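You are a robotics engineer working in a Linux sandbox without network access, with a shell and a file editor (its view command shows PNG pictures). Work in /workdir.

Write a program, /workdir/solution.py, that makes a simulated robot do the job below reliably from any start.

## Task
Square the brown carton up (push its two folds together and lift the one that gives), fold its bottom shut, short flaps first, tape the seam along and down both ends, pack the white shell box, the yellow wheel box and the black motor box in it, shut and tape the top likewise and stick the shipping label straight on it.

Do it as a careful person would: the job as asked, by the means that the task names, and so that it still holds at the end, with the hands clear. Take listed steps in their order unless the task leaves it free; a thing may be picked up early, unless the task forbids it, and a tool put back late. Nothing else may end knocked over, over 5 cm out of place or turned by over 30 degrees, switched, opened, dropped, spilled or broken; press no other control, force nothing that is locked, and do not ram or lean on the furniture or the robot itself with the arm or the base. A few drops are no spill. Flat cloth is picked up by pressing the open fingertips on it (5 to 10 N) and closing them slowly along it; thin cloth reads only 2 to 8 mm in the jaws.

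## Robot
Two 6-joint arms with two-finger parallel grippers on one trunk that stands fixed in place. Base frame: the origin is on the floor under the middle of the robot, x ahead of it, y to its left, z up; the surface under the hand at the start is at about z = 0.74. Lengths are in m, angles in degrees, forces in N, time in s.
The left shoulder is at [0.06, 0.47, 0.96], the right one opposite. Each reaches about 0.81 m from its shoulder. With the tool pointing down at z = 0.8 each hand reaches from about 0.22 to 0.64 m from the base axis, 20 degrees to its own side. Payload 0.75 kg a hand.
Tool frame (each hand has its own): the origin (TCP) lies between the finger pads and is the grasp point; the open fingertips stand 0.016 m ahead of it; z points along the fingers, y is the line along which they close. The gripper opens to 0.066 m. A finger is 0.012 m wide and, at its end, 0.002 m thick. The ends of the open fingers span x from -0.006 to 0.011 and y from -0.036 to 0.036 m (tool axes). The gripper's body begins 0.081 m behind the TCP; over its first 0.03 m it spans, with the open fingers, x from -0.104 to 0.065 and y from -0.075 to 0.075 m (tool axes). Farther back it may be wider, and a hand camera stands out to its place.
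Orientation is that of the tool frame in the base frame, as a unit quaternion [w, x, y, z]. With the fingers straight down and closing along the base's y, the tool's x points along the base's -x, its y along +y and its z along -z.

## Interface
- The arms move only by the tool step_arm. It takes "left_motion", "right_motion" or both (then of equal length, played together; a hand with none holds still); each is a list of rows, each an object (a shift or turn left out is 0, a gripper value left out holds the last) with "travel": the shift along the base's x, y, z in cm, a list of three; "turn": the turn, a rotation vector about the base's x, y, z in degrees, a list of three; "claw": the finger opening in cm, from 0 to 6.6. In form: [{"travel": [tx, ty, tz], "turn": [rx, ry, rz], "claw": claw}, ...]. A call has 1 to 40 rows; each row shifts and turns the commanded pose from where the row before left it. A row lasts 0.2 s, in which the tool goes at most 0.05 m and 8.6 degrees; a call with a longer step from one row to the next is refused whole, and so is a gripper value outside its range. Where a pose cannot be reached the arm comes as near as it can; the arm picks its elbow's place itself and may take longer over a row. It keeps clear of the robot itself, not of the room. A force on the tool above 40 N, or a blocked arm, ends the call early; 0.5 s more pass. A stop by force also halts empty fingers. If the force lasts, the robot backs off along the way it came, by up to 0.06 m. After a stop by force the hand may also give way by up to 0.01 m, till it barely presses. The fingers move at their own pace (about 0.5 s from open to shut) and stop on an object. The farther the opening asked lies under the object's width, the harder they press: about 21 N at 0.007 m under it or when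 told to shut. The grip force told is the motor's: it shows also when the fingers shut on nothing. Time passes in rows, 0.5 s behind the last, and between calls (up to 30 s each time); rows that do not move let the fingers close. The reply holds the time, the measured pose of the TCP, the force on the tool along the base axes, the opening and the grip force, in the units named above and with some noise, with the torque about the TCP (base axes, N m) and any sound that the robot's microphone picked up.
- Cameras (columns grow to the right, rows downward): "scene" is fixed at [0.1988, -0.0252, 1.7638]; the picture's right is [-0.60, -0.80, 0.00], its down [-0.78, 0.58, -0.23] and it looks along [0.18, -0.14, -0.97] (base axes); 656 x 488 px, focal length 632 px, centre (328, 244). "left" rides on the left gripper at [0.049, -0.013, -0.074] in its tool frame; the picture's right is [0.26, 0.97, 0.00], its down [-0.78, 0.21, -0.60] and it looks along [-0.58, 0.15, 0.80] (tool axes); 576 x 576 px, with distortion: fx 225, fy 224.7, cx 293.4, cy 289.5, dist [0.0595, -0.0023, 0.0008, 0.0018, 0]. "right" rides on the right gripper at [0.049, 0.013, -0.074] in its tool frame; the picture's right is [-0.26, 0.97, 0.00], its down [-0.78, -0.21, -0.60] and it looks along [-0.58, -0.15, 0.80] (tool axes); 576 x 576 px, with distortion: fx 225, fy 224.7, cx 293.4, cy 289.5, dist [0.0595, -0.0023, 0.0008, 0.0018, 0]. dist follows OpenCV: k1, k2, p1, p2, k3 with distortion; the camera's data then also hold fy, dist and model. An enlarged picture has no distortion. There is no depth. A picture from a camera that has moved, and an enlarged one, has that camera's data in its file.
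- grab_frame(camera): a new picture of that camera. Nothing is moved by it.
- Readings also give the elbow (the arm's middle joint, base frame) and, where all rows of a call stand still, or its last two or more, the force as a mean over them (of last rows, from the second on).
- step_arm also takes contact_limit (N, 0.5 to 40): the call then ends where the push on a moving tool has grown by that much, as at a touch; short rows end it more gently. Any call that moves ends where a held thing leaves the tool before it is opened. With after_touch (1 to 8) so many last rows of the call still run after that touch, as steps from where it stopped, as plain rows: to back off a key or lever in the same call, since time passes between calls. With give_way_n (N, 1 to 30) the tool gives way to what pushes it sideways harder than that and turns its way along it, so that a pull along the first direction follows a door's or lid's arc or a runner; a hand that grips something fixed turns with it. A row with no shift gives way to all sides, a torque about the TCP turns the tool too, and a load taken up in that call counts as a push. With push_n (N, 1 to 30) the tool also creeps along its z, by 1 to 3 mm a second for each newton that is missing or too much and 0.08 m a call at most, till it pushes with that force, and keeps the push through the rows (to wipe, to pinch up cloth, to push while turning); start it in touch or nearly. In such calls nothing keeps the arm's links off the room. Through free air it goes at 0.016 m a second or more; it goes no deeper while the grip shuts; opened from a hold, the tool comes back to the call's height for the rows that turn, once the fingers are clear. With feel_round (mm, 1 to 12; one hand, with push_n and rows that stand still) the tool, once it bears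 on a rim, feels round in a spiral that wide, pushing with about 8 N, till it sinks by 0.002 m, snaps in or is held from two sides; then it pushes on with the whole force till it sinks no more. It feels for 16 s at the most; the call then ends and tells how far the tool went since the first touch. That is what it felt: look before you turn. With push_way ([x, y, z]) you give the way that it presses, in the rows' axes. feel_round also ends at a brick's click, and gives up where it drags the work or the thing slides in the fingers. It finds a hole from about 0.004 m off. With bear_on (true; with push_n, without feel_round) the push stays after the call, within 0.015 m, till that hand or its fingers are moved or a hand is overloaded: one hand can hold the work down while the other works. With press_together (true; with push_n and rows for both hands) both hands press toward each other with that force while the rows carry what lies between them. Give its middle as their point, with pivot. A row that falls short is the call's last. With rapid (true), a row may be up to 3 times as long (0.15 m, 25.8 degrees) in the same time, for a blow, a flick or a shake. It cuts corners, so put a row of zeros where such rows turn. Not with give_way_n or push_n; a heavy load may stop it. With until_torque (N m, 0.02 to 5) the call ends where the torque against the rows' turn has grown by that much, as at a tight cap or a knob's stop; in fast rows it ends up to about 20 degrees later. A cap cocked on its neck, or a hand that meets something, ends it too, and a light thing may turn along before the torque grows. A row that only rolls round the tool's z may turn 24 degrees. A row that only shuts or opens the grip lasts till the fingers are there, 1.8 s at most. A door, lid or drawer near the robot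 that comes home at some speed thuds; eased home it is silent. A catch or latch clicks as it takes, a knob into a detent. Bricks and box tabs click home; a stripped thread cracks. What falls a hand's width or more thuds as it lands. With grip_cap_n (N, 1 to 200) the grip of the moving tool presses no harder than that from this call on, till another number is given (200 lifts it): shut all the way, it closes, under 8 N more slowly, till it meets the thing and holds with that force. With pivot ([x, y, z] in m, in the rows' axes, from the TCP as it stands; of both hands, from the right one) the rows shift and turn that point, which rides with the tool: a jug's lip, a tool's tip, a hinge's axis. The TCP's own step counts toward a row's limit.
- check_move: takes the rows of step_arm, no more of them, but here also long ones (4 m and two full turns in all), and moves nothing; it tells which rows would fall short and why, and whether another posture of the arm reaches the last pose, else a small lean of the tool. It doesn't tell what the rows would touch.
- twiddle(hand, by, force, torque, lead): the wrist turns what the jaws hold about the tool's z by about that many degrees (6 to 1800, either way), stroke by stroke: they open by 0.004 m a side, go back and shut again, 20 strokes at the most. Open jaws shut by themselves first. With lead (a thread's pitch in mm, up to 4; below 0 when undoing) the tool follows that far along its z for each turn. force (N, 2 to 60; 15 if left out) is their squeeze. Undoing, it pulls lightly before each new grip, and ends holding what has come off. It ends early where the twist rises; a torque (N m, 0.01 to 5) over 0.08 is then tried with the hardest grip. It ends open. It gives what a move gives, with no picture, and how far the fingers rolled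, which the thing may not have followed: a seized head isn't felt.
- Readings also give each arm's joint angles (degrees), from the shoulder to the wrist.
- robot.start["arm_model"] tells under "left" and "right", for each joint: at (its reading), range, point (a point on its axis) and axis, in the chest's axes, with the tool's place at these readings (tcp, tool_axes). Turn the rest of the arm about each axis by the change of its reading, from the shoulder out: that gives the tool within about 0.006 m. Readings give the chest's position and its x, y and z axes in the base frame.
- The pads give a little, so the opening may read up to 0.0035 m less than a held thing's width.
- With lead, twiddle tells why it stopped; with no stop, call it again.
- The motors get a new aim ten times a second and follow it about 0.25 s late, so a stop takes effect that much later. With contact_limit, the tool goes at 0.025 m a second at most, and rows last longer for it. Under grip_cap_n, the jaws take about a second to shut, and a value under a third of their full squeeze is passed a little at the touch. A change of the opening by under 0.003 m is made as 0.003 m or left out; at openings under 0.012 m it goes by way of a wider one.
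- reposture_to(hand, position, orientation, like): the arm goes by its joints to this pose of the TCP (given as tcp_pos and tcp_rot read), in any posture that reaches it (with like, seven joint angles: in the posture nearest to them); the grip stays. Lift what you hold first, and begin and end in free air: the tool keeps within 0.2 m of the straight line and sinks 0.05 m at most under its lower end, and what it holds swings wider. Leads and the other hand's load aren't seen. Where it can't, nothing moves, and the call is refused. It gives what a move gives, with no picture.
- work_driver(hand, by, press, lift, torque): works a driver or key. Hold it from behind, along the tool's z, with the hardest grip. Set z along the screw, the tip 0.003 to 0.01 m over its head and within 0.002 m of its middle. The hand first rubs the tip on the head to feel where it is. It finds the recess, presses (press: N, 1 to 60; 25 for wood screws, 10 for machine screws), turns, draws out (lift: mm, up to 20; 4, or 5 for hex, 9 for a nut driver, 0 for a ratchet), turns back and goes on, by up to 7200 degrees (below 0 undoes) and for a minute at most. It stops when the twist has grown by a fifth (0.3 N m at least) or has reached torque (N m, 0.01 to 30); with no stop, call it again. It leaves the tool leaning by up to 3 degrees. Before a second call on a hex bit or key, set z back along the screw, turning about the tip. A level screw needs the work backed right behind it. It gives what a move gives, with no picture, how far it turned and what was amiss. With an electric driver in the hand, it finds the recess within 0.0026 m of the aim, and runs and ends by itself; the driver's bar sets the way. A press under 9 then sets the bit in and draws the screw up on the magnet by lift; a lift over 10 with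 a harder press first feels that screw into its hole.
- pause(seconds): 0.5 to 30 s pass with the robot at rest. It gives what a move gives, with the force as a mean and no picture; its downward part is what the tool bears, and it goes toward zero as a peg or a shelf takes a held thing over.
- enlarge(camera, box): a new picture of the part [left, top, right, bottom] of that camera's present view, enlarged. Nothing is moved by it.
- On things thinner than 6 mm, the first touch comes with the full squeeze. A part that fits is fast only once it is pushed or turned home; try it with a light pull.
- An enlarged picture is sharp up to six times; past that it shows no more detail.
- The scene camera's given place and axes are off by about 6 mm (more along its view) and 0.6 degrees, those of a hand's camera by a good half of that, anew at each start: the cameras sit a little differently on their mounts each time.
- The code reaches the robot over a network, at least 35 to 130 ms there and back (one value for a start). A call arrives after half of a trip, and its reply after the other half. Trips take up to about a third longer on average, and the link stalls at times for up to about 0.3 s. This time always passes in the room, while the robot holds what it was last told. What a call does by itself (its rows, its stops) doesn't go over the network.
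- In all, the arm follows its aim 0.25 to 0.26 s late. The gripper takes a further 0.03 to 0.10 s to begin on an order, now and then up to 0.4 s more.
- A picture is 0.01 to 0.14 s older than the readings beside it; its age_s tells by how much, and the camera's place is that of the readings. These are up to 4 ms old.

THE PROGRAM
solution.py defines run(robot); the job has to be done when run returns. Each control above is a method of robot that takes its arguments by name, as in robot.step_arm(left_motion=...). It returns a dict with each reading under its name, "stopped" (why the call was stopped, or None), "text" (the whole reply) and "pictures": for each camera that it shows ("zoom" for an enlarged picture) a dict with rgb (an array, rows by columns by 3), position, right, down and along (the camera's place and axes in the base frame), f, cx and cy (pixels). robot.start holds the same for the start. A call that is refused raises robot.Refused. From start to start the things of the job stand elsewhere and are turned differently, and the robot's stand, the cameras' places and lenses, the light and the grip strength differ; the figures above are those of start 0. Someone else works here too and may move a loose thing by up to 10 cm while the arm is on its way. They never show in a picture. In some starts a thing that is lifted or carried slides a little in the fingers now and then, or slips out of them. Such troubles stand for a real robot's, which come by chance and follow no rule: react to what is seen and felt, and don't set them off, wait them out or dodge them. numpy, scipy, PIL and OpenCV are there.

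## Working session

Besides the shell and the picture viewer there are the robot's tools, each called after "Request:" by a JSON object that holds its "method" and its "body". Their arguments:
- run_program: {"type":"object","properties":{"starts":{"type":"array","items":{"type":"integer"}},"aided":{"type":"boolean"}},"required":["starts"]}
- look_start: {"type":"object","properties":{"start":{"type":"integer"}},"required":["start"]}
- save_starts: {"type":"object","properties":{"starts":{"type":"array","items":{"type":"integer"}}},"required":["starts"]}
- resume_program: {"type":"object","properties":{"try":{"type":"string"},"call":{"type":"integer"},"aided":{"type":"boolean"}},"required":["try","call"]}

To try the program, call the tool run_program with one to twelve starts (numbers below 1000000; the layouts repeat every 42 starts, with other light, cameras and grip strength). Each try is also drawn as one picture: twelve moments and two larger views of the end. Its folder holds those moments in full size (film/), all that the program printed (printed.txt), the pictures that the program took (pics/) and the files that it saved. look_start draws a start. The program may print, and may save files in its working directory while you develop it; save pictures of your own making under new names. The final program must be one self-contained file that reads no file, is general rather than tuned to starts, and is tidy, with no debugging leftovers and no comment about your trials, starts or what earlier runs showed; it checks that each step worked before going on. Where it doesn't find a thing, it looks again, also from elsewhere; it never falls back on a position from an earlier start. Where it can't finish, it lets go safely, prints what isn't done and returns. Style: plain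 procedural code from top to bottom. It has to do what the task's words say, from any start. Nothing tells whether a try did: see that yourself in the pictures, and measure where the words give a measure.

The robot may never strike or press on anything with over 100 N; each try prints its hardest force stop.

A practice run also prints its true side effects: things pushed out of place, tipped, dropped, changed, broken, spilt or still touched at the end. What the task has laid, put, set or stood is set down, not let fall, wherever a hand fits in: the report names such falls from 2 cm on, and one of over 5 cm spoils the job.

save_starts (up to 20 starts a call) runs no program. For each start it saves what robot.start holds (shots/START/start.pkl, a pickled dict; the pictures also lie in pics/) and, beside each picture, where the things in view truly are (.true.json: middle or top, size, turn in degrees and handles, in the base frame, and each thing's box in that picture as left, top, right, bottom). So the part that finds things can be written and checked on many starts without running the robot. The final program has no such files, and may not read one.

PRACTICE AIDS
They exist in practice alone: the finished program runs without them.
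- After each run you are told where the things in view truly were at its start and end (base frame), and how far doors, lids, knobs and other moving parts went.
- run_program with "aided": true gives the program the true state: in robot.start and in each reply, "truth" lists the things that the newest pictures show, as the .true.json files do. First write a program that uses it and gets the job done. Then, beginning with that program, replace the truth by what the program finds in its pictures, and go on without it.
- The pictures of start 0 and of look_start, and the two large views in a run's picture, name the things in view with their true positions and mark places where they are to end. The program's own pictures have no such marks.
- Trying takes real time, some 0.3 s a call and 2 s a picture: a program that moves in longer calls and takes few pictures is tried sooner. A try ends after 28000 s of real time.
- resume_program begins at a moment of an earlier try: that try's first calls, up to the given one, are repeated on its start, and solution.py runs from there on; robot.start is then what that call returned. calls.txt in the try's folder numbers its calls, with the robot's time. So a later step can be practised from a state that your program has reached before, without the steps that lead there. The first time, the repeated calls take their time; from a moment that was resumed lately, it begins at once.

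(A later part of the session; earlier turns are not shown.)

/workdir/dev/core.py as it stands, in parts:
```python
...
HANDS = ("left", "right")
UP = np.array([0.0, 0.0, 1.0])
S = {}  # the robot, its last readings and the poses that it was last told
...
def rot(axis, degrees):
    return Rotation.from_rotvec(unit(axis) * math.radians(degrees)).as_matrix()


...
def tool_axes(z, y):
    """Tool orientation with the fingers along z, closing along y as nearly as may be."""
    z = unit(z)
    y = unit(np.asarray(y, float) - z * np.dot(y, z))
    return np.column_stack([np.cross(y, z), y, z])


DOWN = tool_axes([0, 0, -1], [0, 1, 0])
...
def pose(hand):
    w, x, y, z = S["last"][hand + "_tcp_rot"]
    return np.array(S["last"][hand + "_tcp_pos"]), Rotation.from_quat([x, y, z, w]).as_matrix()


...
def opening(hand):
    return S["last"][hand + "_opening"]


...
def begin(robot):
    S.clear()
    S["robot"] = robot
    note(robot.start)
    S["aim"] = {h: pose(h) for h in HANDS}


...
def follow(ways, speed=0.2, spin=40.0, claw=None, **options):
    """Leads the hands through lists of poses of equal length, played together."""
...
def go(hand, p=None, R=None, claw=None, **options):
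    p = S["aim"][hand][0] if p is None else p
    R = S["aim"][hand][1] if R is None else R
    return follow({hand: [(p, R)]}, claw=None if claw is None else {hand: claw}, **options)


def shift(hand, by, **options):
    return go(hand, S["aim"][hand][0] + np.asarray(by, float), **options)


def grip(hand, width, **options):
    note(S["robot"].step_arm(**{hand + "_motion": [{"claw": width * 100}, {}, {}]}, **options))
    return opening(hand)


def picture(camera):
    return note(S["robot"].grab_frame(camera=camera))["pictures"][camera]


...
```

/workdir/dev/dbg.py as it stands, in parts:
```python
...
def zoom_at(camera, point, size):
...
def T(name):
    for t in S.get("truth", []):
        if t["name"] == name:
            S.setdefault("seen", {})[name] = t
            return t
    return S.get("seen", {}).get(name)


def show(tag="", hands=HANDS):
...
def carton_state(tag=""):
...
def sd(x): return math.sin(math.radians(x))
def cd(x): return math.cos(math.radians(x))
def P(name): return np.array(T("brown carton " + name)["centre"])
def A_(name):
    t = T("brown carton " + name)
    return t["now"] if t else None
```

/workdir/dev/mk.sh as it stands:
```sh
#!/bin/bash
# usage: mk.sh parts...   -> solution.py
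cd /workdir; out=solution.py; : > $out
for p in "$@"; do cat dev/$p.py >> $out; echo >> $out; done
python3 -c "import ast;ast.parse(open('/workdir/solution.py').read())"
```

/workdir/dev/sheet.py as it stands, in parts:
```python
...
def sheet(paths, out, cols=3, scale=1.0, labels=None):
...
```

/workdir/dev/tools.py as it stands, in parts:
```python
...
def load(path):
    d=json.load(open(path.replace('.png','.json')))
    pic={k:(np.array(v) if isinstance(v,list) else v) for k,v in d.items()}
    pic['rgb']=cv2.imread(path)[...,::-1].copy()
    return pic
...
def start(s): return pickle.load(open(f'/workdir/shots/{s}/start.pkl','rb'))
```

Request:
{"method": "resume_program", "body": {"try": "runs/017_start31", "call": 45, "aided": true}}

```text
start 31: the program ran to its end; ended at 105 s after 15 calls; force stops 0; side effects: none; picture: runs/019_start31/film.png
truly, at the start (base frame, m): brown carton middle [0.342, -0.055, 0.742], turned -103.0 degrees; white shell box middle [0.509, 0.133, 0.774], turned -6.0 degrees; brown carton inside top [0.299, -0.045, 0.818], turned -103.0 degrees; yellow wheel box middle [0.314, 0.252, 0.755], turned -10.0 degrees; black motor box middle [0.267, 0.345, 0.758], turned -62.0 degrees; shipping label middle [0.466, 0.273, 0.815], turned -83.0 degrees; brown carton left wall middle [0.35, -0.02, 0.748], turned to 2.0 degrees (shut 90.0, open 0.0); brown carton left top flap middle [0.433, -0.039, 0.748], turned to 0.0 degrees (shut 90.0, open 0.0); brown carton front top flap middle [0.429, -0.074, 0.742], turned to 0.0 degrees (shut 90.0, open 0.0); brown carton left bottom flap middle [0.267, -0.002, 0.748], turned to 0.0 degrees (shut 90.0, open 0.0); brown carton front bottom flap middle [0.256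, -0.035, 0.742], turned to 0.0 degrees (shut 90.0, open 0.0); brown carton back wall middle [0.31, -0.201, 0.751], turned to 178.0 degrees (shut 90.0, open 0.0); brown carton back top flap middle [0.396, -0.22, 0.751], turned to 0.0 degrees (shut 90.0, open 0.0); brown carton back bottom flap middle [0.223, -0.182, 0.751], turned to 0.0 degrees (shut 90.0, open 0.0); label feeder middle [0.504, 0.278, 0.777], turned -83.0 degrees; red tape gun middle [0.389, -0.399, 0.769], turned 7.0 degrees
truly, at the end (base frame, m): brown carton middle [0.406, -0.12, 0.742], turned -102.0 degrees; white shell box middle [0.565, 0.133, 0.774], turned -10.0 degrees; brown carton inside top [0.362, -0.11, 0.818], turned -102.0 degrees; yellow wheel box middle [0.314, 0.252, 0.755], turned -10.0 degrees; black motor box middle [0.267, 0.345, 0.758], turned -62.0 degrees; shipping label middle [0.466, 0.273, 0.815], turned -83.0 degrees; brown carton back wall middle [0.388, -0.203, 0.869], turned to 124.5 degrees (shut 90.0, open 0.0); brown carton back top flap middle [0.475, -0.221, 0.869], turned to 0.0 degrees (shut 90.0, open 0.0); brown carton back bottom flap middle [0.301, -0.184, 0.868], turned to 1.1 degrees (shut 90.0, open 0.0); brown carton left wall middle [0.42, -0.052, 0.807], turned to 55.5 degrees (shut 90.0, open 0.0); label feeder middle [0.504, 0.278, 0.777], turned -83.0 degrees; brown carton left top flap middle [0.503, -0.07, 0.807], turned to 0.0 degrees (shut 90.0, open 0.0); brown carton left bottom flap middle [0.337, -0.034, 0.807], turned to -0.0 degrees (shut 90.0, open 0.0); brown carton right bottom flap middle [0.291, -0.253, 0.804], turned to -1.0 degrees (shut 90.0, open 0.0); brown carton front top flap middle [0.493, -0.138, 0.742], turned to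 0.2 degrees (shut 90.0, open 0.0); brown carton front bottom flap middle [0.319, -0.101, 0.742], turned to 0.2 degrees (shut 90.0, open 0.0)
truly, parts that move: brown carton left wall turns from 90 (shut) to 0 (open) degrees: 2 at the start, 2 to 59.2 on the way, 55.5 at the end; brown carton left top flap turns from 90 (shut) to 0 (open) degrees: 0 at the start, 0 to 0 on the way, 0 at the end; brown carton front top flap turns from 90 (shut) to 0 (open) degrees: 0 at the start, 0 to 0.2 on the way, 0.2 at the end; brown carton left bottom flap turns from 90 (shut) to 0 (open) degrees: 0 at the start, 0 to 0 on the way, -0 at the end; brown carton front bottom flap turns from 90 (shut) to 0 (open) degrees: 0 at the start, 0 to 0.2 on the way, 0.2 at the end; brown carton back wall turns from 90 (shut) to 0 (open) degrees: 178 at the start, 120.8 to 178 on the way, 124.5 at the end; brown carton back top flap turns from 90 (shut) to 0 (open) degrees: 0 at the start, 0 to 0 on the way, 0 at the end; brown carton back bottom flap turns from 90 (shut) to 0 (open) degrees: 0 at the start, 0 to 1.1 on the way, 1.1 at the end
     c=[0.399, -0.119, 0.742] yaw=-101.0 tilt=0 bW=120.8 bb=1.0 bt=0.0 fb=0.2 ft=0.2 lW=59.2 lb=-0.0 lt=0.0 rb=-1.0
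{'name': 'brown carton', 'centre': [0.399, -0.119, 0.742], 'size': [0.22, 0.101, 0.004], 'yaw': -101.0, 'tilt': 0, 'foot_top_z': [0.74, 0.743]}
{'name': 'brown carton back bottom flap', 'centre': [0.296, -0.177, 0.874], 'handles': [[0.26, -0.206, 0.873]], 'moves': 'turns', 'axis': [-0.2, -0.98, 0.0], 'pivot': [0.334, -0.184, 0.874], 'now': 1.0, 'shut_open': [90.0, 0.0]}
at             t=98.5 | r p=[ 0.274 -0.137  0.891] e=[-4  1 17] r=[-0.   2.3  1.2] F=[-0.6  0.8  1.6] o=0.0500 
grip           t=100.0 | r p=[ 0.274 -0.137  0.89 ] e=[-3  0 16] r=[-0.1  2.1  1.4] F=[ 0.9 -0.3  1.4] o=0.0000 
     c=[0.406, -0.12, 0.742] yaw=-102.0 tilt=0 bW=124.5 bb=1.1 bt=0.0 fb=0.2 ft=0.2 lW=55.5 lb=-0.0 lt=0.0 rW=55.5 rb=-1.0
up             t=100.9 | r p=[ 0.283 -0.142  0.92 ] e=[-2 -5  2] r=[-2.3  2.1  1.3] F=[-0.9  0.3 -3.2] o=0.0000 
     c=[0.406, -0.12, 0.742] yaw=-102.0 tilt=0 bW=124.5 bb=1.1 bt=0.0 fb=0.2 ft=0.2 lW=55.5 lb=-0.0 lt=0.0 rW=55.5 rb=-1.0
up             t=102.1 | r p=[ 0.308 -0.139  0.962] e=[-3 -1  0] r=[-1.7  2.5  1.5] F=[ 0.   0.4 -3.4] o=0.0000 
     c=[0.406, -0.12, 0.742] yaw=-102.0 tilt=0 bW=124.5 bb=1.1 bt=0.0 fb=0.2 ft=0.2 lW=55.5 lb=-0.0 lt=0.0 rW=55.5 rb=-1.0
up             t=103.2 | r p=[ 0.348 -0.139  1.017] e=[-4 -2 11] r=[0.4 2.  1.6] F=[-3.7 -4.7 -1.4] o=0.0000 
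     c=[0.406, -0.12, 0.742] yaw=-102.0 tilt=0 bW=124.5 bb=1.1 bt=0.0 fb=0.2 ft=0.2 lW=55.5 lb=-0.0 lt=0.0 rW=55.5 rb=-1.0
up             t=104.6 | r p=[ 0.409 -0.137  1.061] e=[-3  0 11] r=[0.6 2.  1.2] F=[-4.7 -6.3 -2.9] o=0.0000 
     c=[0.406, -0.12, 0.742] yaw=-102.0 tilt=0 bW=124.5 bb=1.1 bt=0.0 fb=0.2 ft=0.2 lW=55.5 lb=-0.0 lt=0.0 rW=55.5 rb=-1.0
[ 0.493 -0.138  0.742] [ 0.475 -0.221  0.869] [ 0.301 -0.184  0.868]
```

```bash
cd /workdir && cat >> dev/core.py <<'EOF'


def settle(targets, tolerance=0.0015, tries=3):
    """Moves the commands till the soft arms really stand at the given positions."""
    for _ in range(tries):
        miss = {h: np.asarray(p) - pose(h)[0] for h, p in targets.items()}
        ways = {h: [(S["aim"][h][0] + 0.9 * m, S["aim"][h][1])] for h, m in miss.items() if np.linalg.norm(m) > tolerance}
        if not ways or follow(ways):
            return


def reach(hand, p, R=None, **options):
    stopped = go(hand, p, R, **options)
    if not stopped:
        settle({hand: p})
    return stopped
EOF
cat >> dev/dbg.py <<'EOF'


import pickle, glob, copy, os, sys
LOG = []


class Counted:
    def __init__(self, robot):
        self._r = robot
        self.start = robot.start
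        self.Refused = robot.Refused
        self.n = 0

    def snap(self):
        if "last" in S and "aim" in S:
            keep = {k: v for k, v in S.items() if k not in ("robot", "last", "truth", "scene_cam")}
            LOG.append((self.n, S["last"]["t"], np.r_[S["last"]["left_tcp_pos"], S["last"]["right_tcp_pos"]], pickle.dumps(keep)))

    def __getattr__(self, name):
        f = getattr(self._r, name)
        def call(**kw):
            self.snap()
            r = f(**kw)
            self.n += 1
            return r
        return call


def mark(name):
    print("## MARK", name, "call", S["robot"].n, "t=%.1f" % S["last"]["t"])


def run(robot):
    r = Counted(robot)
    begin(r)
    t = robot.start["t"]
    if t > 0.5:
        here = np.r_[robot.start["left_tcp_pos"], robot.start["right_tcp_pos"]]
        best = None
        for f in glob.glob("/workdir/runs/*/aims.pkl"):
            for n, tt, pp, keep in pickle.load(open(f, "rb")):
                d = abs(tt - t) + 100 * np.linalg.norm(pp - here)
                if best is None or d < best[0] - 1e-9 or (d < best[0] + 1e-9 and f == best[3]):
                    best = (d, n, keep, f)
        if best and best[0] < 1.0:
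            S.update(pickle.loads(best[2]))
            r.n = best[1]
            print("restored", best[3][14:17], "call", best[1])
        else:
            print("no saved aim")
    try:
        body()
    finally:
        r.snap()
        pickle.dump(LOG, open("aims.pkl", "wb"))
        print("## END call", r.n)
EOF
cat > dev/x.py <<'EOF'
def body():
    picture("scene")
    c=T("brown carton"); a=rot(UP,c["yaw"])[:,0]; b=np.cross(UP,a)
    shift("left",[0,0.03,0.03]); go("left",[0.35,0.25,1.0],DOWN)
    def R(t): return tool_axes(b*cd(t)-UP*sd(t),-(b*sd(t)+UP*cd(t)))
    e=P("back bottom flap")-0.038*b-0.035*a
    shift("right",[0,0,0.05])
    follow({"right":[(e+[-0.03,0,0.12],R(90)),(e-0.04*b+0.05*UP,R(35))]},claw={"right":0.06})
    reach("right",e-0.035*b+0.004*UP,R(25)); off=S["aim"]["right"][0]-pose("right")[0]
    go("right",e+0.012*b+off-0.002*UP,speed=0.08); show("at",["right"]); picture("right")
    grip("right",0.0); show("grip",["right"]); carton_state(); mark("grip")
    top=np.array([0.40,e[1],1.05])
    for f,t in ((0.25,35),(0.5,50),(0.75,65),(1,75)):
        p=e+0.012*b+(top-e)*[f*f,f,f]
        go("right",p,R(t),speed=0.12); show("up",["right"]); carton_state()
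    picture("scene"); picture("right"); picture("left")
    print(P("front top flap"),P("back top flap"),P("back bottom flap"))
EOF
dev/mk.sh core kin dbg x
```

```text
(no output)
```

Request:
{"method": "resume_program", "body": {"try": "runs/017_start31", "call": 45, "aided": true}}

```text
start 31: the program crashed; ended at 109 s after 19 calls; force stops 0; side effects: parcel back bottom is still touched; picture: runs/020_start31/film.png
truly, at the start (base frame, m): brown carton middle [0.342, -0.055, 0.742], turned -103.0 degrees; white shell box middle [0.509, 0.133, 0.774], turned -6.0 degrees; brown carton inside top [0.299, -0.045, 0.818], turned -103.0 degrees; yellow wheel box middle [0.314, 0.252, 0.755], turned -10.0 degrees; black motor box middle [0.267, 0.345, 0.758], turned -62.0 degrees; shipping label middle [0.466, 0.273, 0.815], turned -83.0 degrees; brown carton left wall middle [0.35, -0.02, 0.748], turned to 2.0 degrees (shut 90.0, open 0.0); brown carton left top flap middle [0.433, -0.039, 0.748], turned to 0.0 degrees (shut 90.0, open 0.0); brown carton front top flap middle [0.429, -0.074, 0.742], turned to 0.0 degrees (shut 90.0, open 0.0); brown carton left bottom flap middle [0.267, -0.002, 0.748], turned to 0.0 degrees (shut 90.0, open 0.0); brown carton front bottom flap middle [0.256, -0.035, 0.742], turned to 0.0 degrees (shut 90.0, open 0.0); brown carton back wall middle [0.31, -0.201, 0.751], turned to 178.0 degrees (shut 90.0, open 0.0); brown carton back top flap middle [0.396, -0.22, 0.751], turned to 0.0 degrees (shut 90.0, open 0.0); brown carton back bottom flap middle [0.223, -0.182, 0.751], turned to 0.0 degrees (shut 90.0, open 0.0); label feeder middle [0.504, 0.278, 0.777], turned -83.0 degrees; red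 tape gun middle [0.389, -0.399, 0.769], turned 7.0 degrees
truly, at the end (base frame, m): brown carton middle [0.327, -0.117, 0.898], turned -100.0 degrees; white shell box middle [0.565, 0.133, 0.774], turned -10.0 degrees; brown carton inside top [0.386, -0.119, 0.965], turned -100.0 degrees; yellow wheel box middle [0.314, 0.252, 0.755], turned -10.0 degrees; black motor box middle [0.267, 0.345, 0.758], turned -62.0 degrees; shipping label middle [0.466, 0.273, 0.815], turned -83.0 degrees; brown carton back bottom flap middle [0.413, -0.194, 1.034], turned to -2.7 degrees (shut 90.0, open 0.0); brown carton left bottom flap middle [0.378, -0.04, 0.99], turned to -0.0 degrees (shut 90.0, open 0.0); brown carton back wall middle [0.437, -0.21, 0.95], turned to 121.2 degrees (shut 90.0, open 0.0); brown carton front bottom flap middle [0.301, -0.101, 0.982], turned to 0.2 degrees (shut 90.0, open 0.0); brown carton right bottom flap middle [0.336, -0.258, 1.018], turned to -1.0 degrees (shut 90.0, open 0.0); brown carton left wall middle [0.402, -0.055, 0.91], turned to 58.8 degrees (shut 90.0, open 0.0); brown carton right wall middle [0.362, -0.272, 0.938], turned to 58.8 degrees (shut 90.0, open 0.0); brown carton back top flap middle [0.463, -0.225, 0.867], turned to 0.0 degrees (shut 90.0, open 0.0); brown carton left top flap middle [0.428, -0.069, 0.83], turned to -1.4 degrees (shut 90.0, open 0.0); brown carton right top flap middle [0.386, -0.287, 0.858], turned to -0.0 degrees (shut 90.0, open 0.0)
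truly, parts that move: brown carton left wall turns from 90 (shut) to 0 (open) degrees: 2 at the start, 2 to 59.2 on the way, 58.8 at the end; brown carton left top flap turns from 90 (shut) to 0 (open) degrees: 0 at the start, -1.4 to 0 on the way, -1.4 at the end; brown carton front top flap turns from 90 (shut) to 0 (open) degrees: 0 at the start, 0 to 4 on the way, 3.4 at the end; brown carton left bottom flap turns from 90 (shut) to 0 (open) degrees: 0 at the start, 0 to 0 on the way, -0 at the end; brown carton front bottom flap turns from 90 (shut) to 0 (open) degrees: 0 at the start, 0 to 0.2 on the way, 0.2 at the end; brown carton back wall turns from 90 (shut) to 0 (open) degrees: 178 at the start, 120.8 to 178 on the way, 121.2 at the end; brown carton back top flap turns from 90 (shut) to 0 (open) degrees: 0 at the start, 0 to 0 on the way, 0 at the end; brown carton back bottom flap turns from 90 (shut) to 0 (open) degrees: 0 at the start, -10.4 to 1 on the way, -2.7 at the end
no saved aim
at             t=101.6 | r p=[ 0.273 -0.134  0.874] e=[-3  0 16] r=[0.2 2.1 1.2] F=[0.3 0.8 1.7] o=0.0601 
grip           t=103.2 | r p=[ 0.275 -0.135  0.873] e=[-2 -1 15] r=[0.4 2.2 0.9] F=[-0.8  0.6  2.3] o=0.0040 
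     c=[0.399, -0.093, 0.747] yaw=-101.0 tilt=4 bW=133.9 bb=-10.4 bt=0.0 fb=0.2 lW=46.1 lb=-0.0 lt=-0.4 rW=46.1 rb=-1.0 rt=-0.0
## MARK grip call 12 t=103.2
up             t=104.4 | r p=[ 0.283 -0.143  0.921] e=[-2 -5  3] r=[-1.2  2.   0.7] F=[-0.4 -0.3 -3.9] o=0.0027 
     c=[0.38, -0.09, 0.786] yaw=-101.0 tilt=20 bW=143.5 bb=-9.7 bt=0.0 fb=0.2 ft=4.0 lW=36.5 lb=-0.0 rW=36.5 rb=-1.0 rt=-0.0
up             t=105.5 | r p=[ 0.307 -0.139  0.964] e=[-4 -1  2] r=[-0.8  2.1  0.8] F=[ 1.   0.1 -3. ] o=0.0027 
     c=[0.375, -0.081, 0.819] yaw=-102.0 tilt=35 bW=150.5 bb=-9.6 bt=0.0 fb=0.2 ft=4.0 lW=29.5 lb=-0.0 rW=29.5 rb=-1.0 rt=-0.0
up             t=106.7 | r p=[ 0.348 -0.137  1.018] e=[-5  0 12] r=[0.9 1.8 1.2] F=[-2.5 -5.8 -2.1] o=0.0023 
     c=[0.342, -0.086, 0.856] yaw=-100.0 tilt=58 bW=141.4 bb=-4.2 bt=0.0 fb=0.2 ft=3.4 lW=38.6 lb=-0.0 lt=-1.4 rW=38.6 rb=-1.0 rt=-0.0
up             t=108.3 | r p=[ 0.409 -0.136  1.06 ] e=[-2  2 10] r=[0.6 2.1 1.1] F=[-5.8 -6.2 -4.9] o=0.0023 
     c=[0.327, -0.117, 0.898] yaw=-100.0 tilt=71 bW=121.2 bb=-2.7 bt=0.0 fb=0.2 lW=58.8 lb=-0.0 lt=-1.4 rW=58.8 rb=-1.0 rt=-0.0
## END call 19
Traceback (most recent call last):
  File "solution.py", line 314, in run
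    body()
    ~~~~^^
  File "solution.py", line 336, in body
    print(P("front top flap"),P("back top flap"),P("back bottom flap"))
          ~^^^^^^^^^^^^^^^^^^
  File "solution.py", line 259, in P
    def P(name): return np.array(T("brown carton " + name)["centre"])
                                 ~~~~~~~~~~~~~~~~~~~~~~~~~^^^^^^^^^^
TypeError: 'NoneType' object is not subscriptable
```

```bash
cd /workdir && python3 - <<'EOF'
import pickle
L=pickle.load(open('runs/020_start31/aims.pkl','rb')); pickle.dump([(n+45,*r) for n,*r in L],open('runs/020_start31/aims.pkl','wb'))
EOF
tail -1 runs/020_start31/calls.txt; cat > dev/x.py <<'EOF'
def body():
    picture("scene")
    c=T("brown carton"); a=rot(UP,c["yaw"])[:,0]; b=np.cross(UP,a)
    def R(t): return tool_axes(b*cd(t)-UP*sd(t),-(b*sd(t)+UP*cd(t)))
    go("right",[0.45,-0.16,1.02],R(92),speed=0.1); show("turned",["right"]); carton_state()
    reach("right",[0.45,-0.16,0.982],speed=0.05); show("down",["right"]); carton_state()
    grip("right",0.03); picture("scene"); carton_state(); 
    shift("right",[0,0,0.06]); go("right",[0.40,-0.36,1.12]); picture("scene"); carton_state(); mark("standing")
    zoom_at("scene",[0.38,-0.15,0.9],0.35)
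    for t in S["truth"]:
        if "bottom" in t["name"]: print(t["name"][13:],t["centre"],t["pivot"],t["axis"])
EOF
dev/mk.sh core kin dbg x
```

```text
64 108.5 s grab_frame
```

Request:
{"method": "resume_program", "body": {"try": "runs/020_start31", "call": 64, "aided": true}}

```text
start 31: the program ran to its end; ended at 118 s after 13 calls; force stops 1, the hardest at 40 N; side effects: none; picture: runs/021_start31/film.png
truly, at the start (base frame, m): brown carton middle [0.342, -0.055, 0.742], turned -103.0 degrees; white shell box middle [0.509, 0.133, 0.774], turned -6.0 degrees; brown carton inside top [0.299, -0.045, 0.818], turned -103.0 degrees; yellow wheel box middle [0.314, 0.252, 0.755], turned -10.0 degrees; black motor box middle [0.267, 0.345, 0.758], turned -62.0 degrees; shipping label middle [0.466, 0.273, 0.815], turned -83.0 degrees; brown carton left wall middle [0.35, -0.02, 0.748], turned to 2.0 degrees (shut 90.0, open 0.0); brown carton left top flap middle [0.433, -0.039, 0.748], turned to 0.0 degrees (shut 90.0, open 0.0); brown carton front top flap middle [0.429, -0.074, 0.742], turned to 0.0 degrees (shut 90.0, open 0.0); brown carton left bottom flap middle [0.267, -0.002, 0.748], turned to 0.0 degrees (shut 90.0, open 0.0); brown carton front bottom flap middle [0.256, -0.035, 0.742], turned to 0.0 degrees (shut 90.0, open 0.0); brown carton back wall middle [0.31, -0.201, 0.751], turned to 178.0 degrees (shut 90.0, open 0.0); brown carton back top flap middle [0.396, -0.22, 0.751], turned to 0.0 degrees (shut 90.0, open 0.0); brown carton back bottom flap middle [0.223, -0.182, 0.751], turned to 0.0 degrees (shut 90.0, open 0.0); label feeder middle [0.504, 0.278, 0.777], turned -83.0 degrees; red tape gun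 middle [0.389, -0.399, 0.769], turned 7.0 degrees
truly, at the end (base frame, m): brown carton middle [0.307, -0.146, 0.891], turned -100.0 degrees; white shell box middle [0.565, 0.133, 0.774], turned -10.0 degrees; brown carton inside top [0.39, -0.151, 0.921], turned -100.0 degrees; yellow wheel box middle [0.314, 0.252, 0.755], turned -10.0 degrees; black motor box middle [0.267, 0.345, 0.758], turned -62.0 degrees; shipping label middle [0.466, 0.273, 0.815], turned -83.0 degrees; brown carton right bottom flap middle [0.365, -0.278, 1.003], turned to -1.3 degrees (shut 90.0, open 0.0); brown carton back bottom flap middle [0.445, -0.219, 0.974], turned to 0.1 degrees (shut 90.0, open 0.0); brown carton right wall middle [0.348, -0.299, 0.923], turned to 61.5 degrees (shut 90.0, open 0.0); brown carton back wall middle [0.426, -0.242, 0.89], turned to 118.5 degrees (shut 90.0, open 0.0); label feeder middle [0.504, 0.278, 0.777], turned -83.0 degrees; brown carton front bottom flap middle [0.325, -0.123, 0.975], turned to 0.2 degrees (shut 90.0, open 0.0); brown carton right top flap middle [0.33, -0.32, 0.842], turned to -0.2 degrees (shut 90.0, open 0.0); brown carton left bottom flap middle [0.403, -0.067, 0.938], turned to -0.0 degrees (shut 90.0, open 0.0); brown carton back top flap middle [0.407, -0.264, 0.806], turned to 1.6 degrees (shut 90.0, open 0.0); red tape gun middle [0.389, -0.402, 0.769], turned 6.0 degrees
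truly, parts that move: brown carton left wall turns from 90 (shut) to 0 (open) degrees: 2 at the start, 2 to 61.7 on the way, 61.5 at the end; brown carton left top flap turns from 90 (shut) to 0 (open) degrees: 0 at the start, -1.8 to 0 on the way, -1.4 at the end; brown carton front top flap turns from 90 (shut) to 0 (open) degrees: 0 at the start, 0 to 4 on the way, 0.2 at the end; brown carton left bottom flap turns from 90 (shut) to 0 (open) degrees: 0 at the start, 0 to 0 on the way, -0 at the end; brown carton front bottom flap turns from 90 (shut) to 0 (open) degrees: 0 at the start, 0 to 0.2 on the way, 0.2 at the end; brown carton back wall turns from 90 (shut) to 0 (open) degrees: 178 at the start, 118.3 to 178 on the way, 118.5 at the end; brown carton back top flap turns from 90 (shut) to 0 (open) degrees: 0 at the start, -3.6 to 2.7 on the way, 1.6 at the end; brown carton back bottom flap turns from 90 (shut) to 0 (open) degrees: 0 at the start, -10.4 to 10.1 on the way, 0.1 at the end
restored 020 call 64
turned         t=109.8 | r p=[ 0.447 -0.158  1.031] e=[-3  2 11] r=[0.8 2.  0.4] F=[-7.8 -5.6 -4.9] o=0.0023 
     c=[0.319, -0.131, 0.9] yaw=-98.0 tilt=89 bW=121.2 bb=-2.7 bt=0.0 fb=0.2 lW=58.8 lb=-0.0 lt=-1.4 rW=58.8 rb=-1.0 rt=-0.0
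down           t=113.7 | r p=[ 0.45  -0.158  0.995] e=[0 0 0] r=[0. 0. 0.] F=[-4.  -4.2 -0.5] o=0.0023 stopped in row 1 (right hand): the force on the tool passed its limit at 40 N (the readings are from after the stop); the commanded pose is now the measured one
     c=[0.312, -0.15, 0.891] yaw=-97.0 tilt=99 bW=118.3 bb=9.5 bt=2.7 fb=0.2 ft=0.2 lW=61.7 lb=-0.0 lt=-1.4 rW=61.7 rb=-2.0
     c=[0.307, -0.146, 0.891] yaw=-100.0 tilt=99 bW=118.5 bb=0.1 bt=1.6 fb=0.2 ft=0.2 lW=61.5 lb=-0.0 lt=-1.4 rW=61.5 rb=-1.3
     c=[0.307, -0.146, 0.891] yaw=-100.0 tilt=99 bW=118.5 bb=0.1 bt=1.6 fb=0.2 lb=-0.0 rW=61.5 rb=-1.3 rt=-0.2
## MARK standing call 75 t=117.8
right bottom flap [0.365, -0.278, 1.003] [0.357, -0.287, 0.967] [-0.77, 0.64, 0.0]
back bottom flap [0.445, -0.219, 0.974] [0.437, -0.229, 0.938] [-0.16, -0.94, 0.29]
front bottom flap [0.325, -0.123, 0.975] [0.317, -0.133, 0.938] [0.16, 0.94, -0.29]
left bottom flap [0.403, -0.067, 0.938] [0.395, -0.077, 0.902] [0.77, -0.64, 0.0]
## END call 77
```

```bash
cd /workdir && ls runs/021_start31/pics runs/021_start31/film | tr '\n' ' '; python3 dev/sheet.py a 2 0.9 runs/021_start31/pics/*zoom.png runs/021_start31/film/11*.png; cat dev/sheet.py | head -20
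```

```text
runs/021_start31/film: 00_88s.png 01_97s.png 02_97s.png 03_103s.png 04_109s.png 05_115s.png 06_115s.png 07_115s.png 08_118s.png 09_118s.png 10_118s.png 11_118s.png  runs/021_start31/pics: 087_left.json 087_left.png 088_scene.json 088_scene.png 096_scene.json 096_scene.png 099_scene.json 099_scene.png 100_scene.json 100_scene.png 101_zoom.json 101_zoom.png import sys, cv2, numpy as np
def sheet(paths, out, cols=3, scale=1.0, labels=None):
    ims=[cv2.imread(p) if isinstance(p,str) else p for p in paths]
    ims=[cv2.resize(i,None,fx=scale,fy=scale,interpolation=cv2.INTER_AREA if scale<1 else cv2.INTER_CUBIC) for i in ims]
    h=max(i.shape[0] for i in ims); w=max(i.shape[1] for i in ims)
    rows=(len(ims)+cols-1)//cols
    S=np.zeros((rows*h,cols*w,3),np.uint8)
    for k,i in enumerate(ims):
        r,c=divmod(k,cols)
        S[r*h:r*h+i.shape[0],c*w:c*w+i.shape[1]]=i
        lab=labels[k] if labels else (paths[k][-28:] if isinstance(paths[k],str) else str(k))
        cv2.putText(S,lab,(c*w+4,r*h+16),0,0.5,(0,0,0),3);cv2.putText(S,lab,(c*w+4,r*h+16),0,0.5,(0,255,255),1)
    cv2.imwrite(out,S)
if __name__=='__main__':
    sheet(sys.argv[4:],sys.argv[1],int(sys.argv[2]),float(sys.argv[3]))Traceback (most recent call last):
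  File "/workdir/dev/sheet.py", line 15, in <module>
    sheet(sys.argv[4:],sys.argv[1],int(sys.argv[2]),float(sys.argv[3]))
    ~~~~~^^^^^^^^^^^^^^^^^^^^^^^^^^^^^^^^^^^^^^^^^^^^^^^^^^^^^^^^^^^^^^
  File "/workdir/dev/sheet.py", line 13, in sheet
    cv2.imwrite(out,S)
    ~~~~~~~~~~~^^^^^^^
cv2.error: OpenCV(4.12.0) /io/opencv/modules/imgcodecs/src/loadsave.cpp:1051: error: (-2:Unspecified error) could not find a writer for the specified extension in function 'imwrite_'
```

View /workdir/dev/out/a.png

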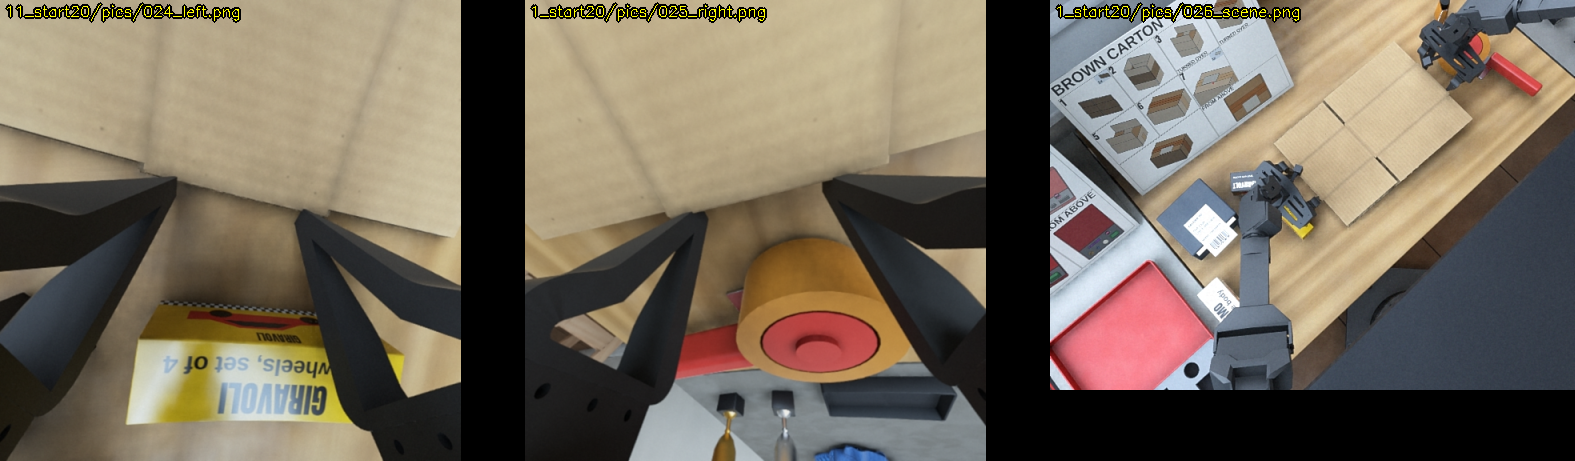

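```bash
cd /workdir && cat > dev/v.sh <<'EOF'
#!/bin/bash
# v.sh RUN cols scale  sel...   sel: -N = Nth picture from the end of pics/, fNN = film frame
cd /workdir; d=$(ls -d runs/$1_*); cols=$2; sc=$3; shift 3; fs=()
for s in "$@"; do
 if [[ $s == f* ]]; then fs+=($(ls $d/film/${s:1}_*.png)); elif [[ $s == -* ]]; then fs+=($(ls $d/pics/*.png | sort -V | tail -n ${s:1} | head -1)); else fs+=($(ls $d/pics/$s*.png)); fi
done
python3 dev/sheet.py dev/out/a.png $cols $sc "${fs[@]}"
EOF
chmod +x dev/v.sh; dev/v.sh 021 2 0.8 -1 -2
```

```text
(no output)
```

View /workdir/dev/out/a.png

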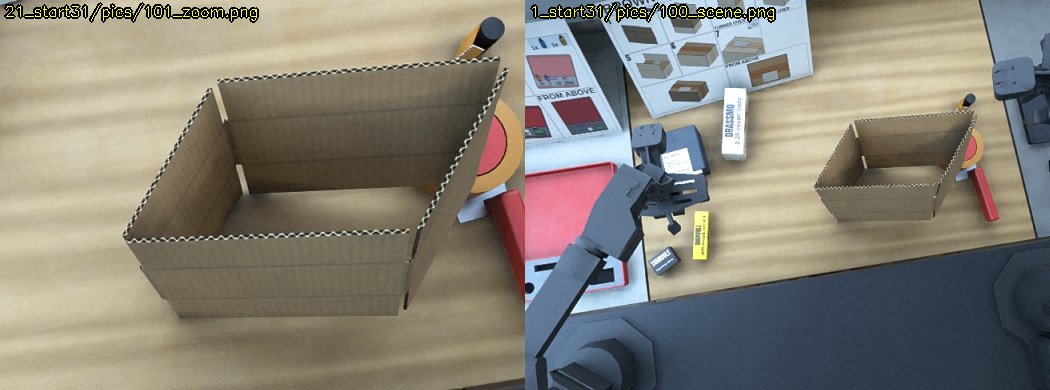

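```bash
cd /workdir && cat > dev/x.py <<'EOF'
def wall(): return A_("left wall")
def body():
    picture("scene")
    c=T("brown carton"); a=rot(UP,c["yaw"])[:,0]; b=np.cross(UP,a)
    def R(t): return tool_axes(b*cd(t)-UP*sd(t),-(b*sd(t)+UP*cd(t)))
    go("right",[0.44,-0.06,1.02],R(92),speed=0.1)
    go("right",[0.44,-0.06,0.975],speed=0.05); show("down",["right"]); carton_state()
    grip("right",0.03); shift("right",[0,0,0.06]); go("right",[0.40,-0.26,1.10],DOWN); picture("scene"); carton_state(); mark("standing")
    for top in (125,145):
        c=T("brown carton"); a=rot(UP,c["yaw"])[:,0]; b=np.cross(UP,a); th=wall()
        def Rr(th): return tool_axes(-UP,-(a*sd(th)-b*cd(th)))
        pt={h:np.r_[P(h+" bottom flap")[:2],0.972] for h in HANDS}
        follow({h:[(pt[h]+0.07*UP,Rr(th))] for h in HANDS},claw={h:0.05 for h in HANDS})
        follow({h:[(pt[h],Rr(th))] for h in HANDS},speed=0.1); settle(pt)
        follow({h:[S["aim"][h]]*4 for h in HANDS},claw={h:0.0 for h in HANDS}); show("grip"); carton_state()
        follow({h:[(S["aim"][h][0],Rr(top))] for h in HANDS},spin=30); w=wall(); show("bent"); print(S["last"]["left_torque"],S["last"]["right_torque"]); carton_state()
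        follow({h:[(S["aim"][h][0],Rr(top-45))] for h in HANDS},spin=30)
        follow({h:[S["aim"][h]]*4 for h in HANDS},claw={h:0.05 for h in HANDS})
        follow({h:[(pt[h]+0.07*UP,S["aim"][h][1])] for h in HANDS})
        print("RESULT",top,w,wall()); mark("bent")
    picture("scene")
EOF
dev/mk.sh core kin dbg x
```

```text
(no output)
```

Request:
{"method": "resume_program", "body": {"try": "runs/020_start31", "call": 64, "aided": true}}

```text
start 31: the program ran to its end; ended at 144 s after 26 calls; force stops 1, the hardest at 41 N; side effects: none; picture: runs/022_start31/film.png
truly, at the start (base frame, m): brown carton middle [0.342, -0.055, 0.742], turned -103.0 degrees; white shell box middle [0.509, 0.133, 0.774], turned -6.0 degrees; brown carton inside top [0.299, -0.045, 0.818], turned -103.0 degrees; yellow wheel box middle [0.314, 0.252, 0.755], turned -10.0 degrees; black motor box middle [0.267, 0.345, 0.758], turned -62.0 degrees; shipping label middle [0.466, 0.273, 0.815], turned -83.0 degrees; brown carton left wall middle [0.35, -0.02, 0.748], turned to 2.0 degrees (shut 90.0, open 0.0); brown carton left top flap middle [0.433, -0.039, 0.748], turned to 0.0 degrees (shut 90.0, open 0.0); brown carton front top flap middle [0.429, -0.074, 0.742], turned to 0.0 degrees (shut 90.0, open 0.0); brown carton left bottom flap middle [0.267, -0.002, 0.748], turned to 0.0 degrees (shut 90.0, open 0.0); brown carton front bottom flap middle [0.256, -0.035, 0.742], turned to 0.0 degrees (shut 90.0, open 0.0); brown carton back wall middle [0.31, -0.201, 0.751], turned to 178.0 degrees (shut 90.0, open 0.0); brown carton back top flap middle [0.396, -0.22, 0.751], turned to 0.0 degrees (shut 90.0, open 0.0); brown carton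 back bottom flap middle [0.223, -0.182, 0.751], turned to 0.0 degrees (shut 90.0, open 0.0); label feeder middle [0.504, 0.278, 0.777], turned -83.0 degrees; red tape gun middle [0.389, -0.399, 0.769], turned 7.0 degrees
truly, at the end (base frame, m): brown carton middle [0.293, -0.078, 0.866], turned -97.0 degrees; white shell box middle [0.565, 0.133, 0.774], turned -10.0 degrees; brown carton inside top [0.369, -0.087, 0.911], turned -97.0 degrees; yellow wheel box middle [0.314, 0.252, 0.755], turned -10.0 degrees; black motor box middle [0.267, 0.345, 0.758], turned -62.0 degrees; shipping label middle [0.466, 0.273, 0.815], turned -83.0 degrees; brown carton left bottom flap middle [0.376, -0.002, 0.951], turned to 7.5 degrees (shut 90.0, open 0.0); brown carton right bottom flap middle [0.349, -0.217, 0.951], turned to 4.0 degrees (shut 90.0, open 0.0); brown carton back bottom flap middle [0.434, -0.14, 0.955], turned to -1.3 degrees (shut 90.0, open 0.0); brown carton left wall middle [0.378, 0.002, 0.866], turned to 72.9 degrees (shut 90.0, open 0.0); brown carton front bottom flap middle [0.292, -0.077, 0.955], turned to -1.4 degrees (shut 90.0, open 0.0); brown carton right wall middle [0.348, -0.22, 0.866], turned to 72.9 degrees (shut 90.0, open 0.0); brown carton back wall middle [0.433, -0.14, 0.866], turned to 107.1 degrees (shut 90.0, open 0.0); brown carton left top flap middle [0.378, 0.003, 0.782], turned to -1.2 degrees (shut 90.0, open 0.0); brown carton right top flap middle [0.348, -0.219, 0.782], turned to -0.0 degrees (shut 90.0, open 0.0); brown carton front top flap middle [0.292, -0.077, 0.778], turned to -0.8 degrees (shut 90.0, open 0.0)
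truly, parts that move: brown carton left wall turns from 90 (shut) to 0 (open) degrees: 2 at the start, 2 to 111.2 on the way, 72.9 at the end; brown carton left top flap turns from 90 (shut) to 0 (open) degrees: 0 at the start, -1.4 to 0 on the way, -1.2 at the end; brown carton front top flap turns from 90 (shut) to 0 (open) degrees: 0 at the start, -1.2 to 1.9 on the way, -0.8 at the end; brown carton left bottom flap turns from 90 (shut) to 0 (open) degrees: 0 at the start, -3.4 to 42.1 on the way, 7.5 at the end; brown carton front bottom flap turns from 90 (shut) to 0 (open) degrees: 0 at the start, -13.4 to 0.2 on the way, -1.4 at the end; brown carton back wall turns from 90 (shut) to 0 (open) degrees: 178 at the start, 68.8 to 178 on the way, 107.1 at the end; brown carton back top flap turns from 90 (shut) to 0 (open) degrees: 0 at the start, 0 to 2 on the way, 1 at the end; brown carton back bottom flap turns from 90 (shut) to 0 (open) degrees: 0 at the start, -4.8 to 5.7 on the way, -1.3 at the end
restored 021 call 65
down           t=111.9 | r p=[ 0.432 -0.08   0.995] e=[ -8 -20  20] r=[ 0.3 -2.5  0.3] F=[ 7.9  7.  11.3] o=0.0023 
     c=[0.299, -0.058, 0.877] yaw=-99.0 tilt=93 bW=115.8 bb=5.7 bt=0.1 fb=0.2 ft=1.8 lW=64.2 lb=-0.0 lt=-1.4 rW=64.2 rb=-1.0
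     c=[0.293, -0.066, 0.866] yaw=-98.0 tilt=90 bW=115.9 bb=0.7 fb=0.2 lW=64.1 lb=-0.0 lt=-1.3 rW=64.1 rb=-1.0 rt=-0.0
## MARK standing call 72 t=117.0
grip           t=123.5 | l p=[0.368 0.016 1.002] e=[2 4 4] r=[-0.2 -0.5  0.6] F=[ 2.4 -2.1  1.2] o=0.0000 | r p=[ 0.343 -0.228  1.007] e=[-2 -2  3] r=[-0.2  0.1  0.5] F=[-1.4 -1.5  0. ] o=0.0000 
     c=[0.295, -0.066, 0.866] yaw=-98.0 tilt=90 bW=115.8 bb=-1.3 bt=1.8 fb=-1.1 lW=64.2 lb=1.6 lt=-1.3 rW=64.2 rb=3.0 rt=-0.0
bent           t=126.2 | l p=[0.368 0.019 1.004] e=[2 6 6] r=[ 1.4 -0.7  0.1] F=[-7.4 11.5 -4.4] o=0.0000 | r p=[ 0.342 -0.229  1.004] e=[-3 -3  1] r=[-0.1  0.4 -0. ] F=[-5.  -3.6 -2.8] o=0.0000 
[-0.07, -0.08, -0.04] [0.11, -0.14, 0.01]
     c=[0.295, -0.066, 0.866] yaw=-98.0 tilt=90 bW=115.8 bb=-1.3 bt=1.8 fb=-1.1 lW=64.2 lb=1.6 lt=-1.3 rW=64.2 rb=3.0 rt=-0.0
RESULT 125 64.2 67.2
## MARK bent call 80 t=130.9
grip           t=137.2 | l p=[ 0.371 -0.005  0.968] e=[ -5  18 -29] r=[ 0.1 -0.7  2.8] F=[-3.7  5.4 -0.9] o=0.0023 | r p=[ 0.374 -0.224  0.973] e=[  0  -7 -19] r=[-0.4  0.7  0.3] F=[-4.4 -4.3  0.7] o=0.0023 
     c=[0.289, -0.085, 0.867] yaw=-97.0 tilt=90 bW=102.8 bb=-1.3 bt=1.2 fb=-1.4 lW=77.2 lb=0.7 lt=-1.2 rW=77.2 rb=4.0 rt=-0.0
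bent           t=139.2 | l p=[ 0.362 -0.014  0.973] e=[-15   9 -24] r=[ -0.1  -1.  -40.4] F=[-2.3 -7.1  0.1] o=0.0025 | r p=[ 0.372 -0.217  0.973] e=[ -2   1 -18] r=[  0.6   1.1 -38.3] F=[-0.1  6.5 -0.4] o=0.0032 
[-0.37, 0.26, 0.04] [0.45, -0.11, -0.58]
     c=[0.279, -0.139, 0.872] yaw=-96.0 tilt=92 bW=68.8 bb=-1.3 bt=1.2 fb=-1.4 lW=111.2 lb=-3.4 lt=-1.2 rW=111.2 rb=1.7 rt=-0.0
RESULT 145 111.2 73.0
## MARK bent call 90 t=144.1
## END call 91
```

```bash
cd /workdir && ls runs/022_start31/film | tr '\n' ' '; sed -n 72,91p runs/022_start31/calls.txt | cut -c1-200; dev/v.sh 022 3 0.7 f06 f07 f08 f09 f10 f11
```

```text
00_108s.png 01_109s.png 02_109s.png 03_117s.png 04_117s.png 05_123s.png 06_123s.png 07_130s.png 08_137s.png 09_144s.png 10_144s.png 11_144s.png 72 119.3 s step_arm
73 120.7 s step_arm
74 121.7 s step_arm
75 123.5 s step_arm
76 126.2 s step_arm
77 128.4 s step_arm
78 130.2 s step_arm
79 130.9 s step_arm
80 131.8 s step_arm
81 133.2 s step_arm
82 133.9 s step_arm
83 134.7 s step_arm
84 135.5 s step_arm
85 137.2 s step_arm
86 139.2 s step_arm
87 141.4 s step_arm
88 143.1 s step_arm
89 144.1 s step_arm
90 144.2 s grab_frame
```

View /workdir/dev/out/a.png

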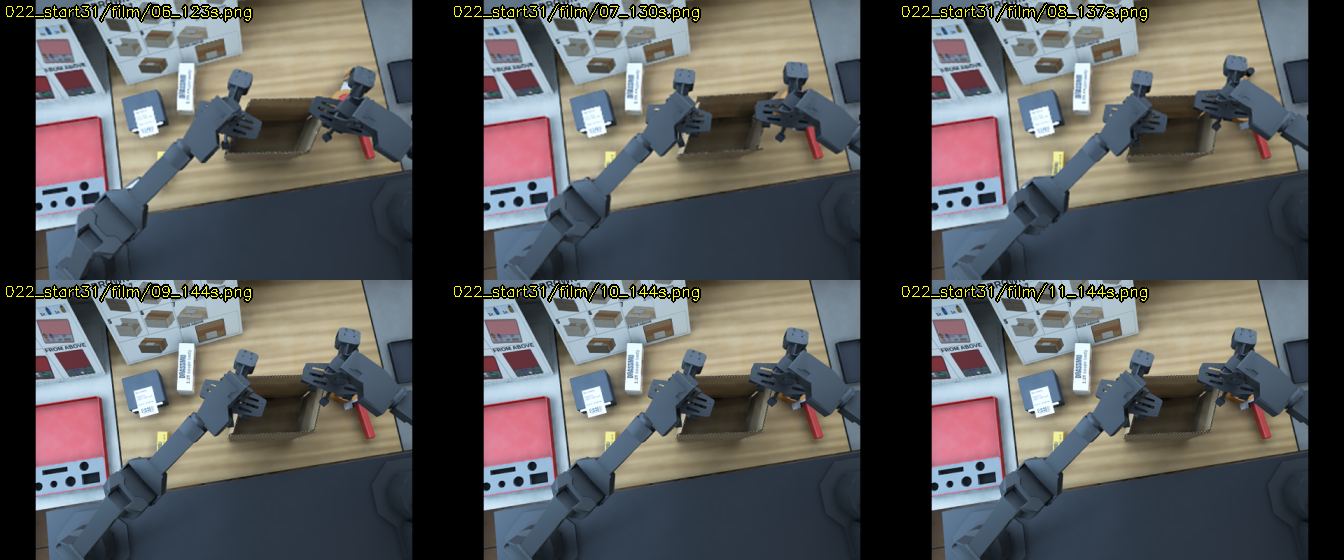

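```bash
cd /workdir && python3 - <<'EOF'
s=open('dev/dbg.py').read()
s=s.replace("""            self.n += 1
            return r
""","""            self.n += 1
            text = r.get("text", "") if isinstance(r, dict) else str(r)
            open("texts.txt", "a").write("--- %d %s\\n%s\\n" % (self.n, name, text))
            if name not in ("grab_frame", "enlarge", "check_move"):
                odd = [l for l in text.splitlines() if not l.startswith(("t:", "left_", "right_", "chest", "truth"))]
                if odd:
                    print("  !! call", self.n, " / ".join(odd)[:220])
            return r
""")
s=s.replace("""            r.n = best[1]
""","""            r.n = globals().get("RESUME", best[1])
""")
s+='''

def tube():
    """Standing carton from the truth: middle of the footprint, long-wall direction a, b, wall angle."""
    c = T("brown carton")
    a = rot(UP, c["yaw"])[:, 0]
    b = np.cross(UP, a)
    th = 90.0
    for t in S["truth"]:
        if t["name"].endswith(" wall") and "now" in t:
            th = 180 - t["now"] if "back" in t["name"] else t["now"]
    m = np.array(c["centre"]) + 0.0018 * b + 0.0715 * (a * cd(th) + b * sd(th))
    m[2] = 0.0
    return m, a, b, th
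'''
open('dev/dbg.py','w').write(s)
EOF
cat > dev/x.py <<'EOF'
RESUME=90
def body():
    picture("scene")
    for top in (135,):
        m,a,b,th=tube()
        def Rr(th): return tool_axes(-UP,-(a*sd(th)-b*cd(th)))
        pt={"left":m-0.108*a+0.972*UP,"right":m+0.108*a+0.972*UP}
        follow({h:[(pt[h]+0.07*UP,Rr(th))] for h in HANDS},claw={h:0.06 for h in HANDS})
        follow({h:[(pt[h],Rr(th))] for h in HANDS},speed=0.1); settle(pt)
        follow({h:[S["aim"][h]]*4 for h in HANDS},claw={h:0.0 for h in HANDS}); show("grip"); carton_state(); mark("gripped")
        for k in range(95,top+1,10):
            follow({h:[(S["aim"][h][0],Rr(k))] for h in HANDS},spin=30); print(k,tube()[3],S["last"]["left_torque"][2],S["last"]["right_torque"][2],opening("left"),opening("right"))
        show("bent"); carton_state()
        follow({h:[(S["aim"][h][0],Rr(top-45))] for h in HANDS},spin=30)
        follow({h:[S["aim"][h]]*4 for h in HANDS},claw={h:0.05 for h in HANDS})
        follow({h:[(pt[h]+0.07*UP,S["aim"][h][1])] for h in HANDS})
        print("RESULT",top,tube()[3]); mark("bent")
    picture("scene")
EOF
dev/mk.sh core kin dbg x
```

```text
(no output)
```

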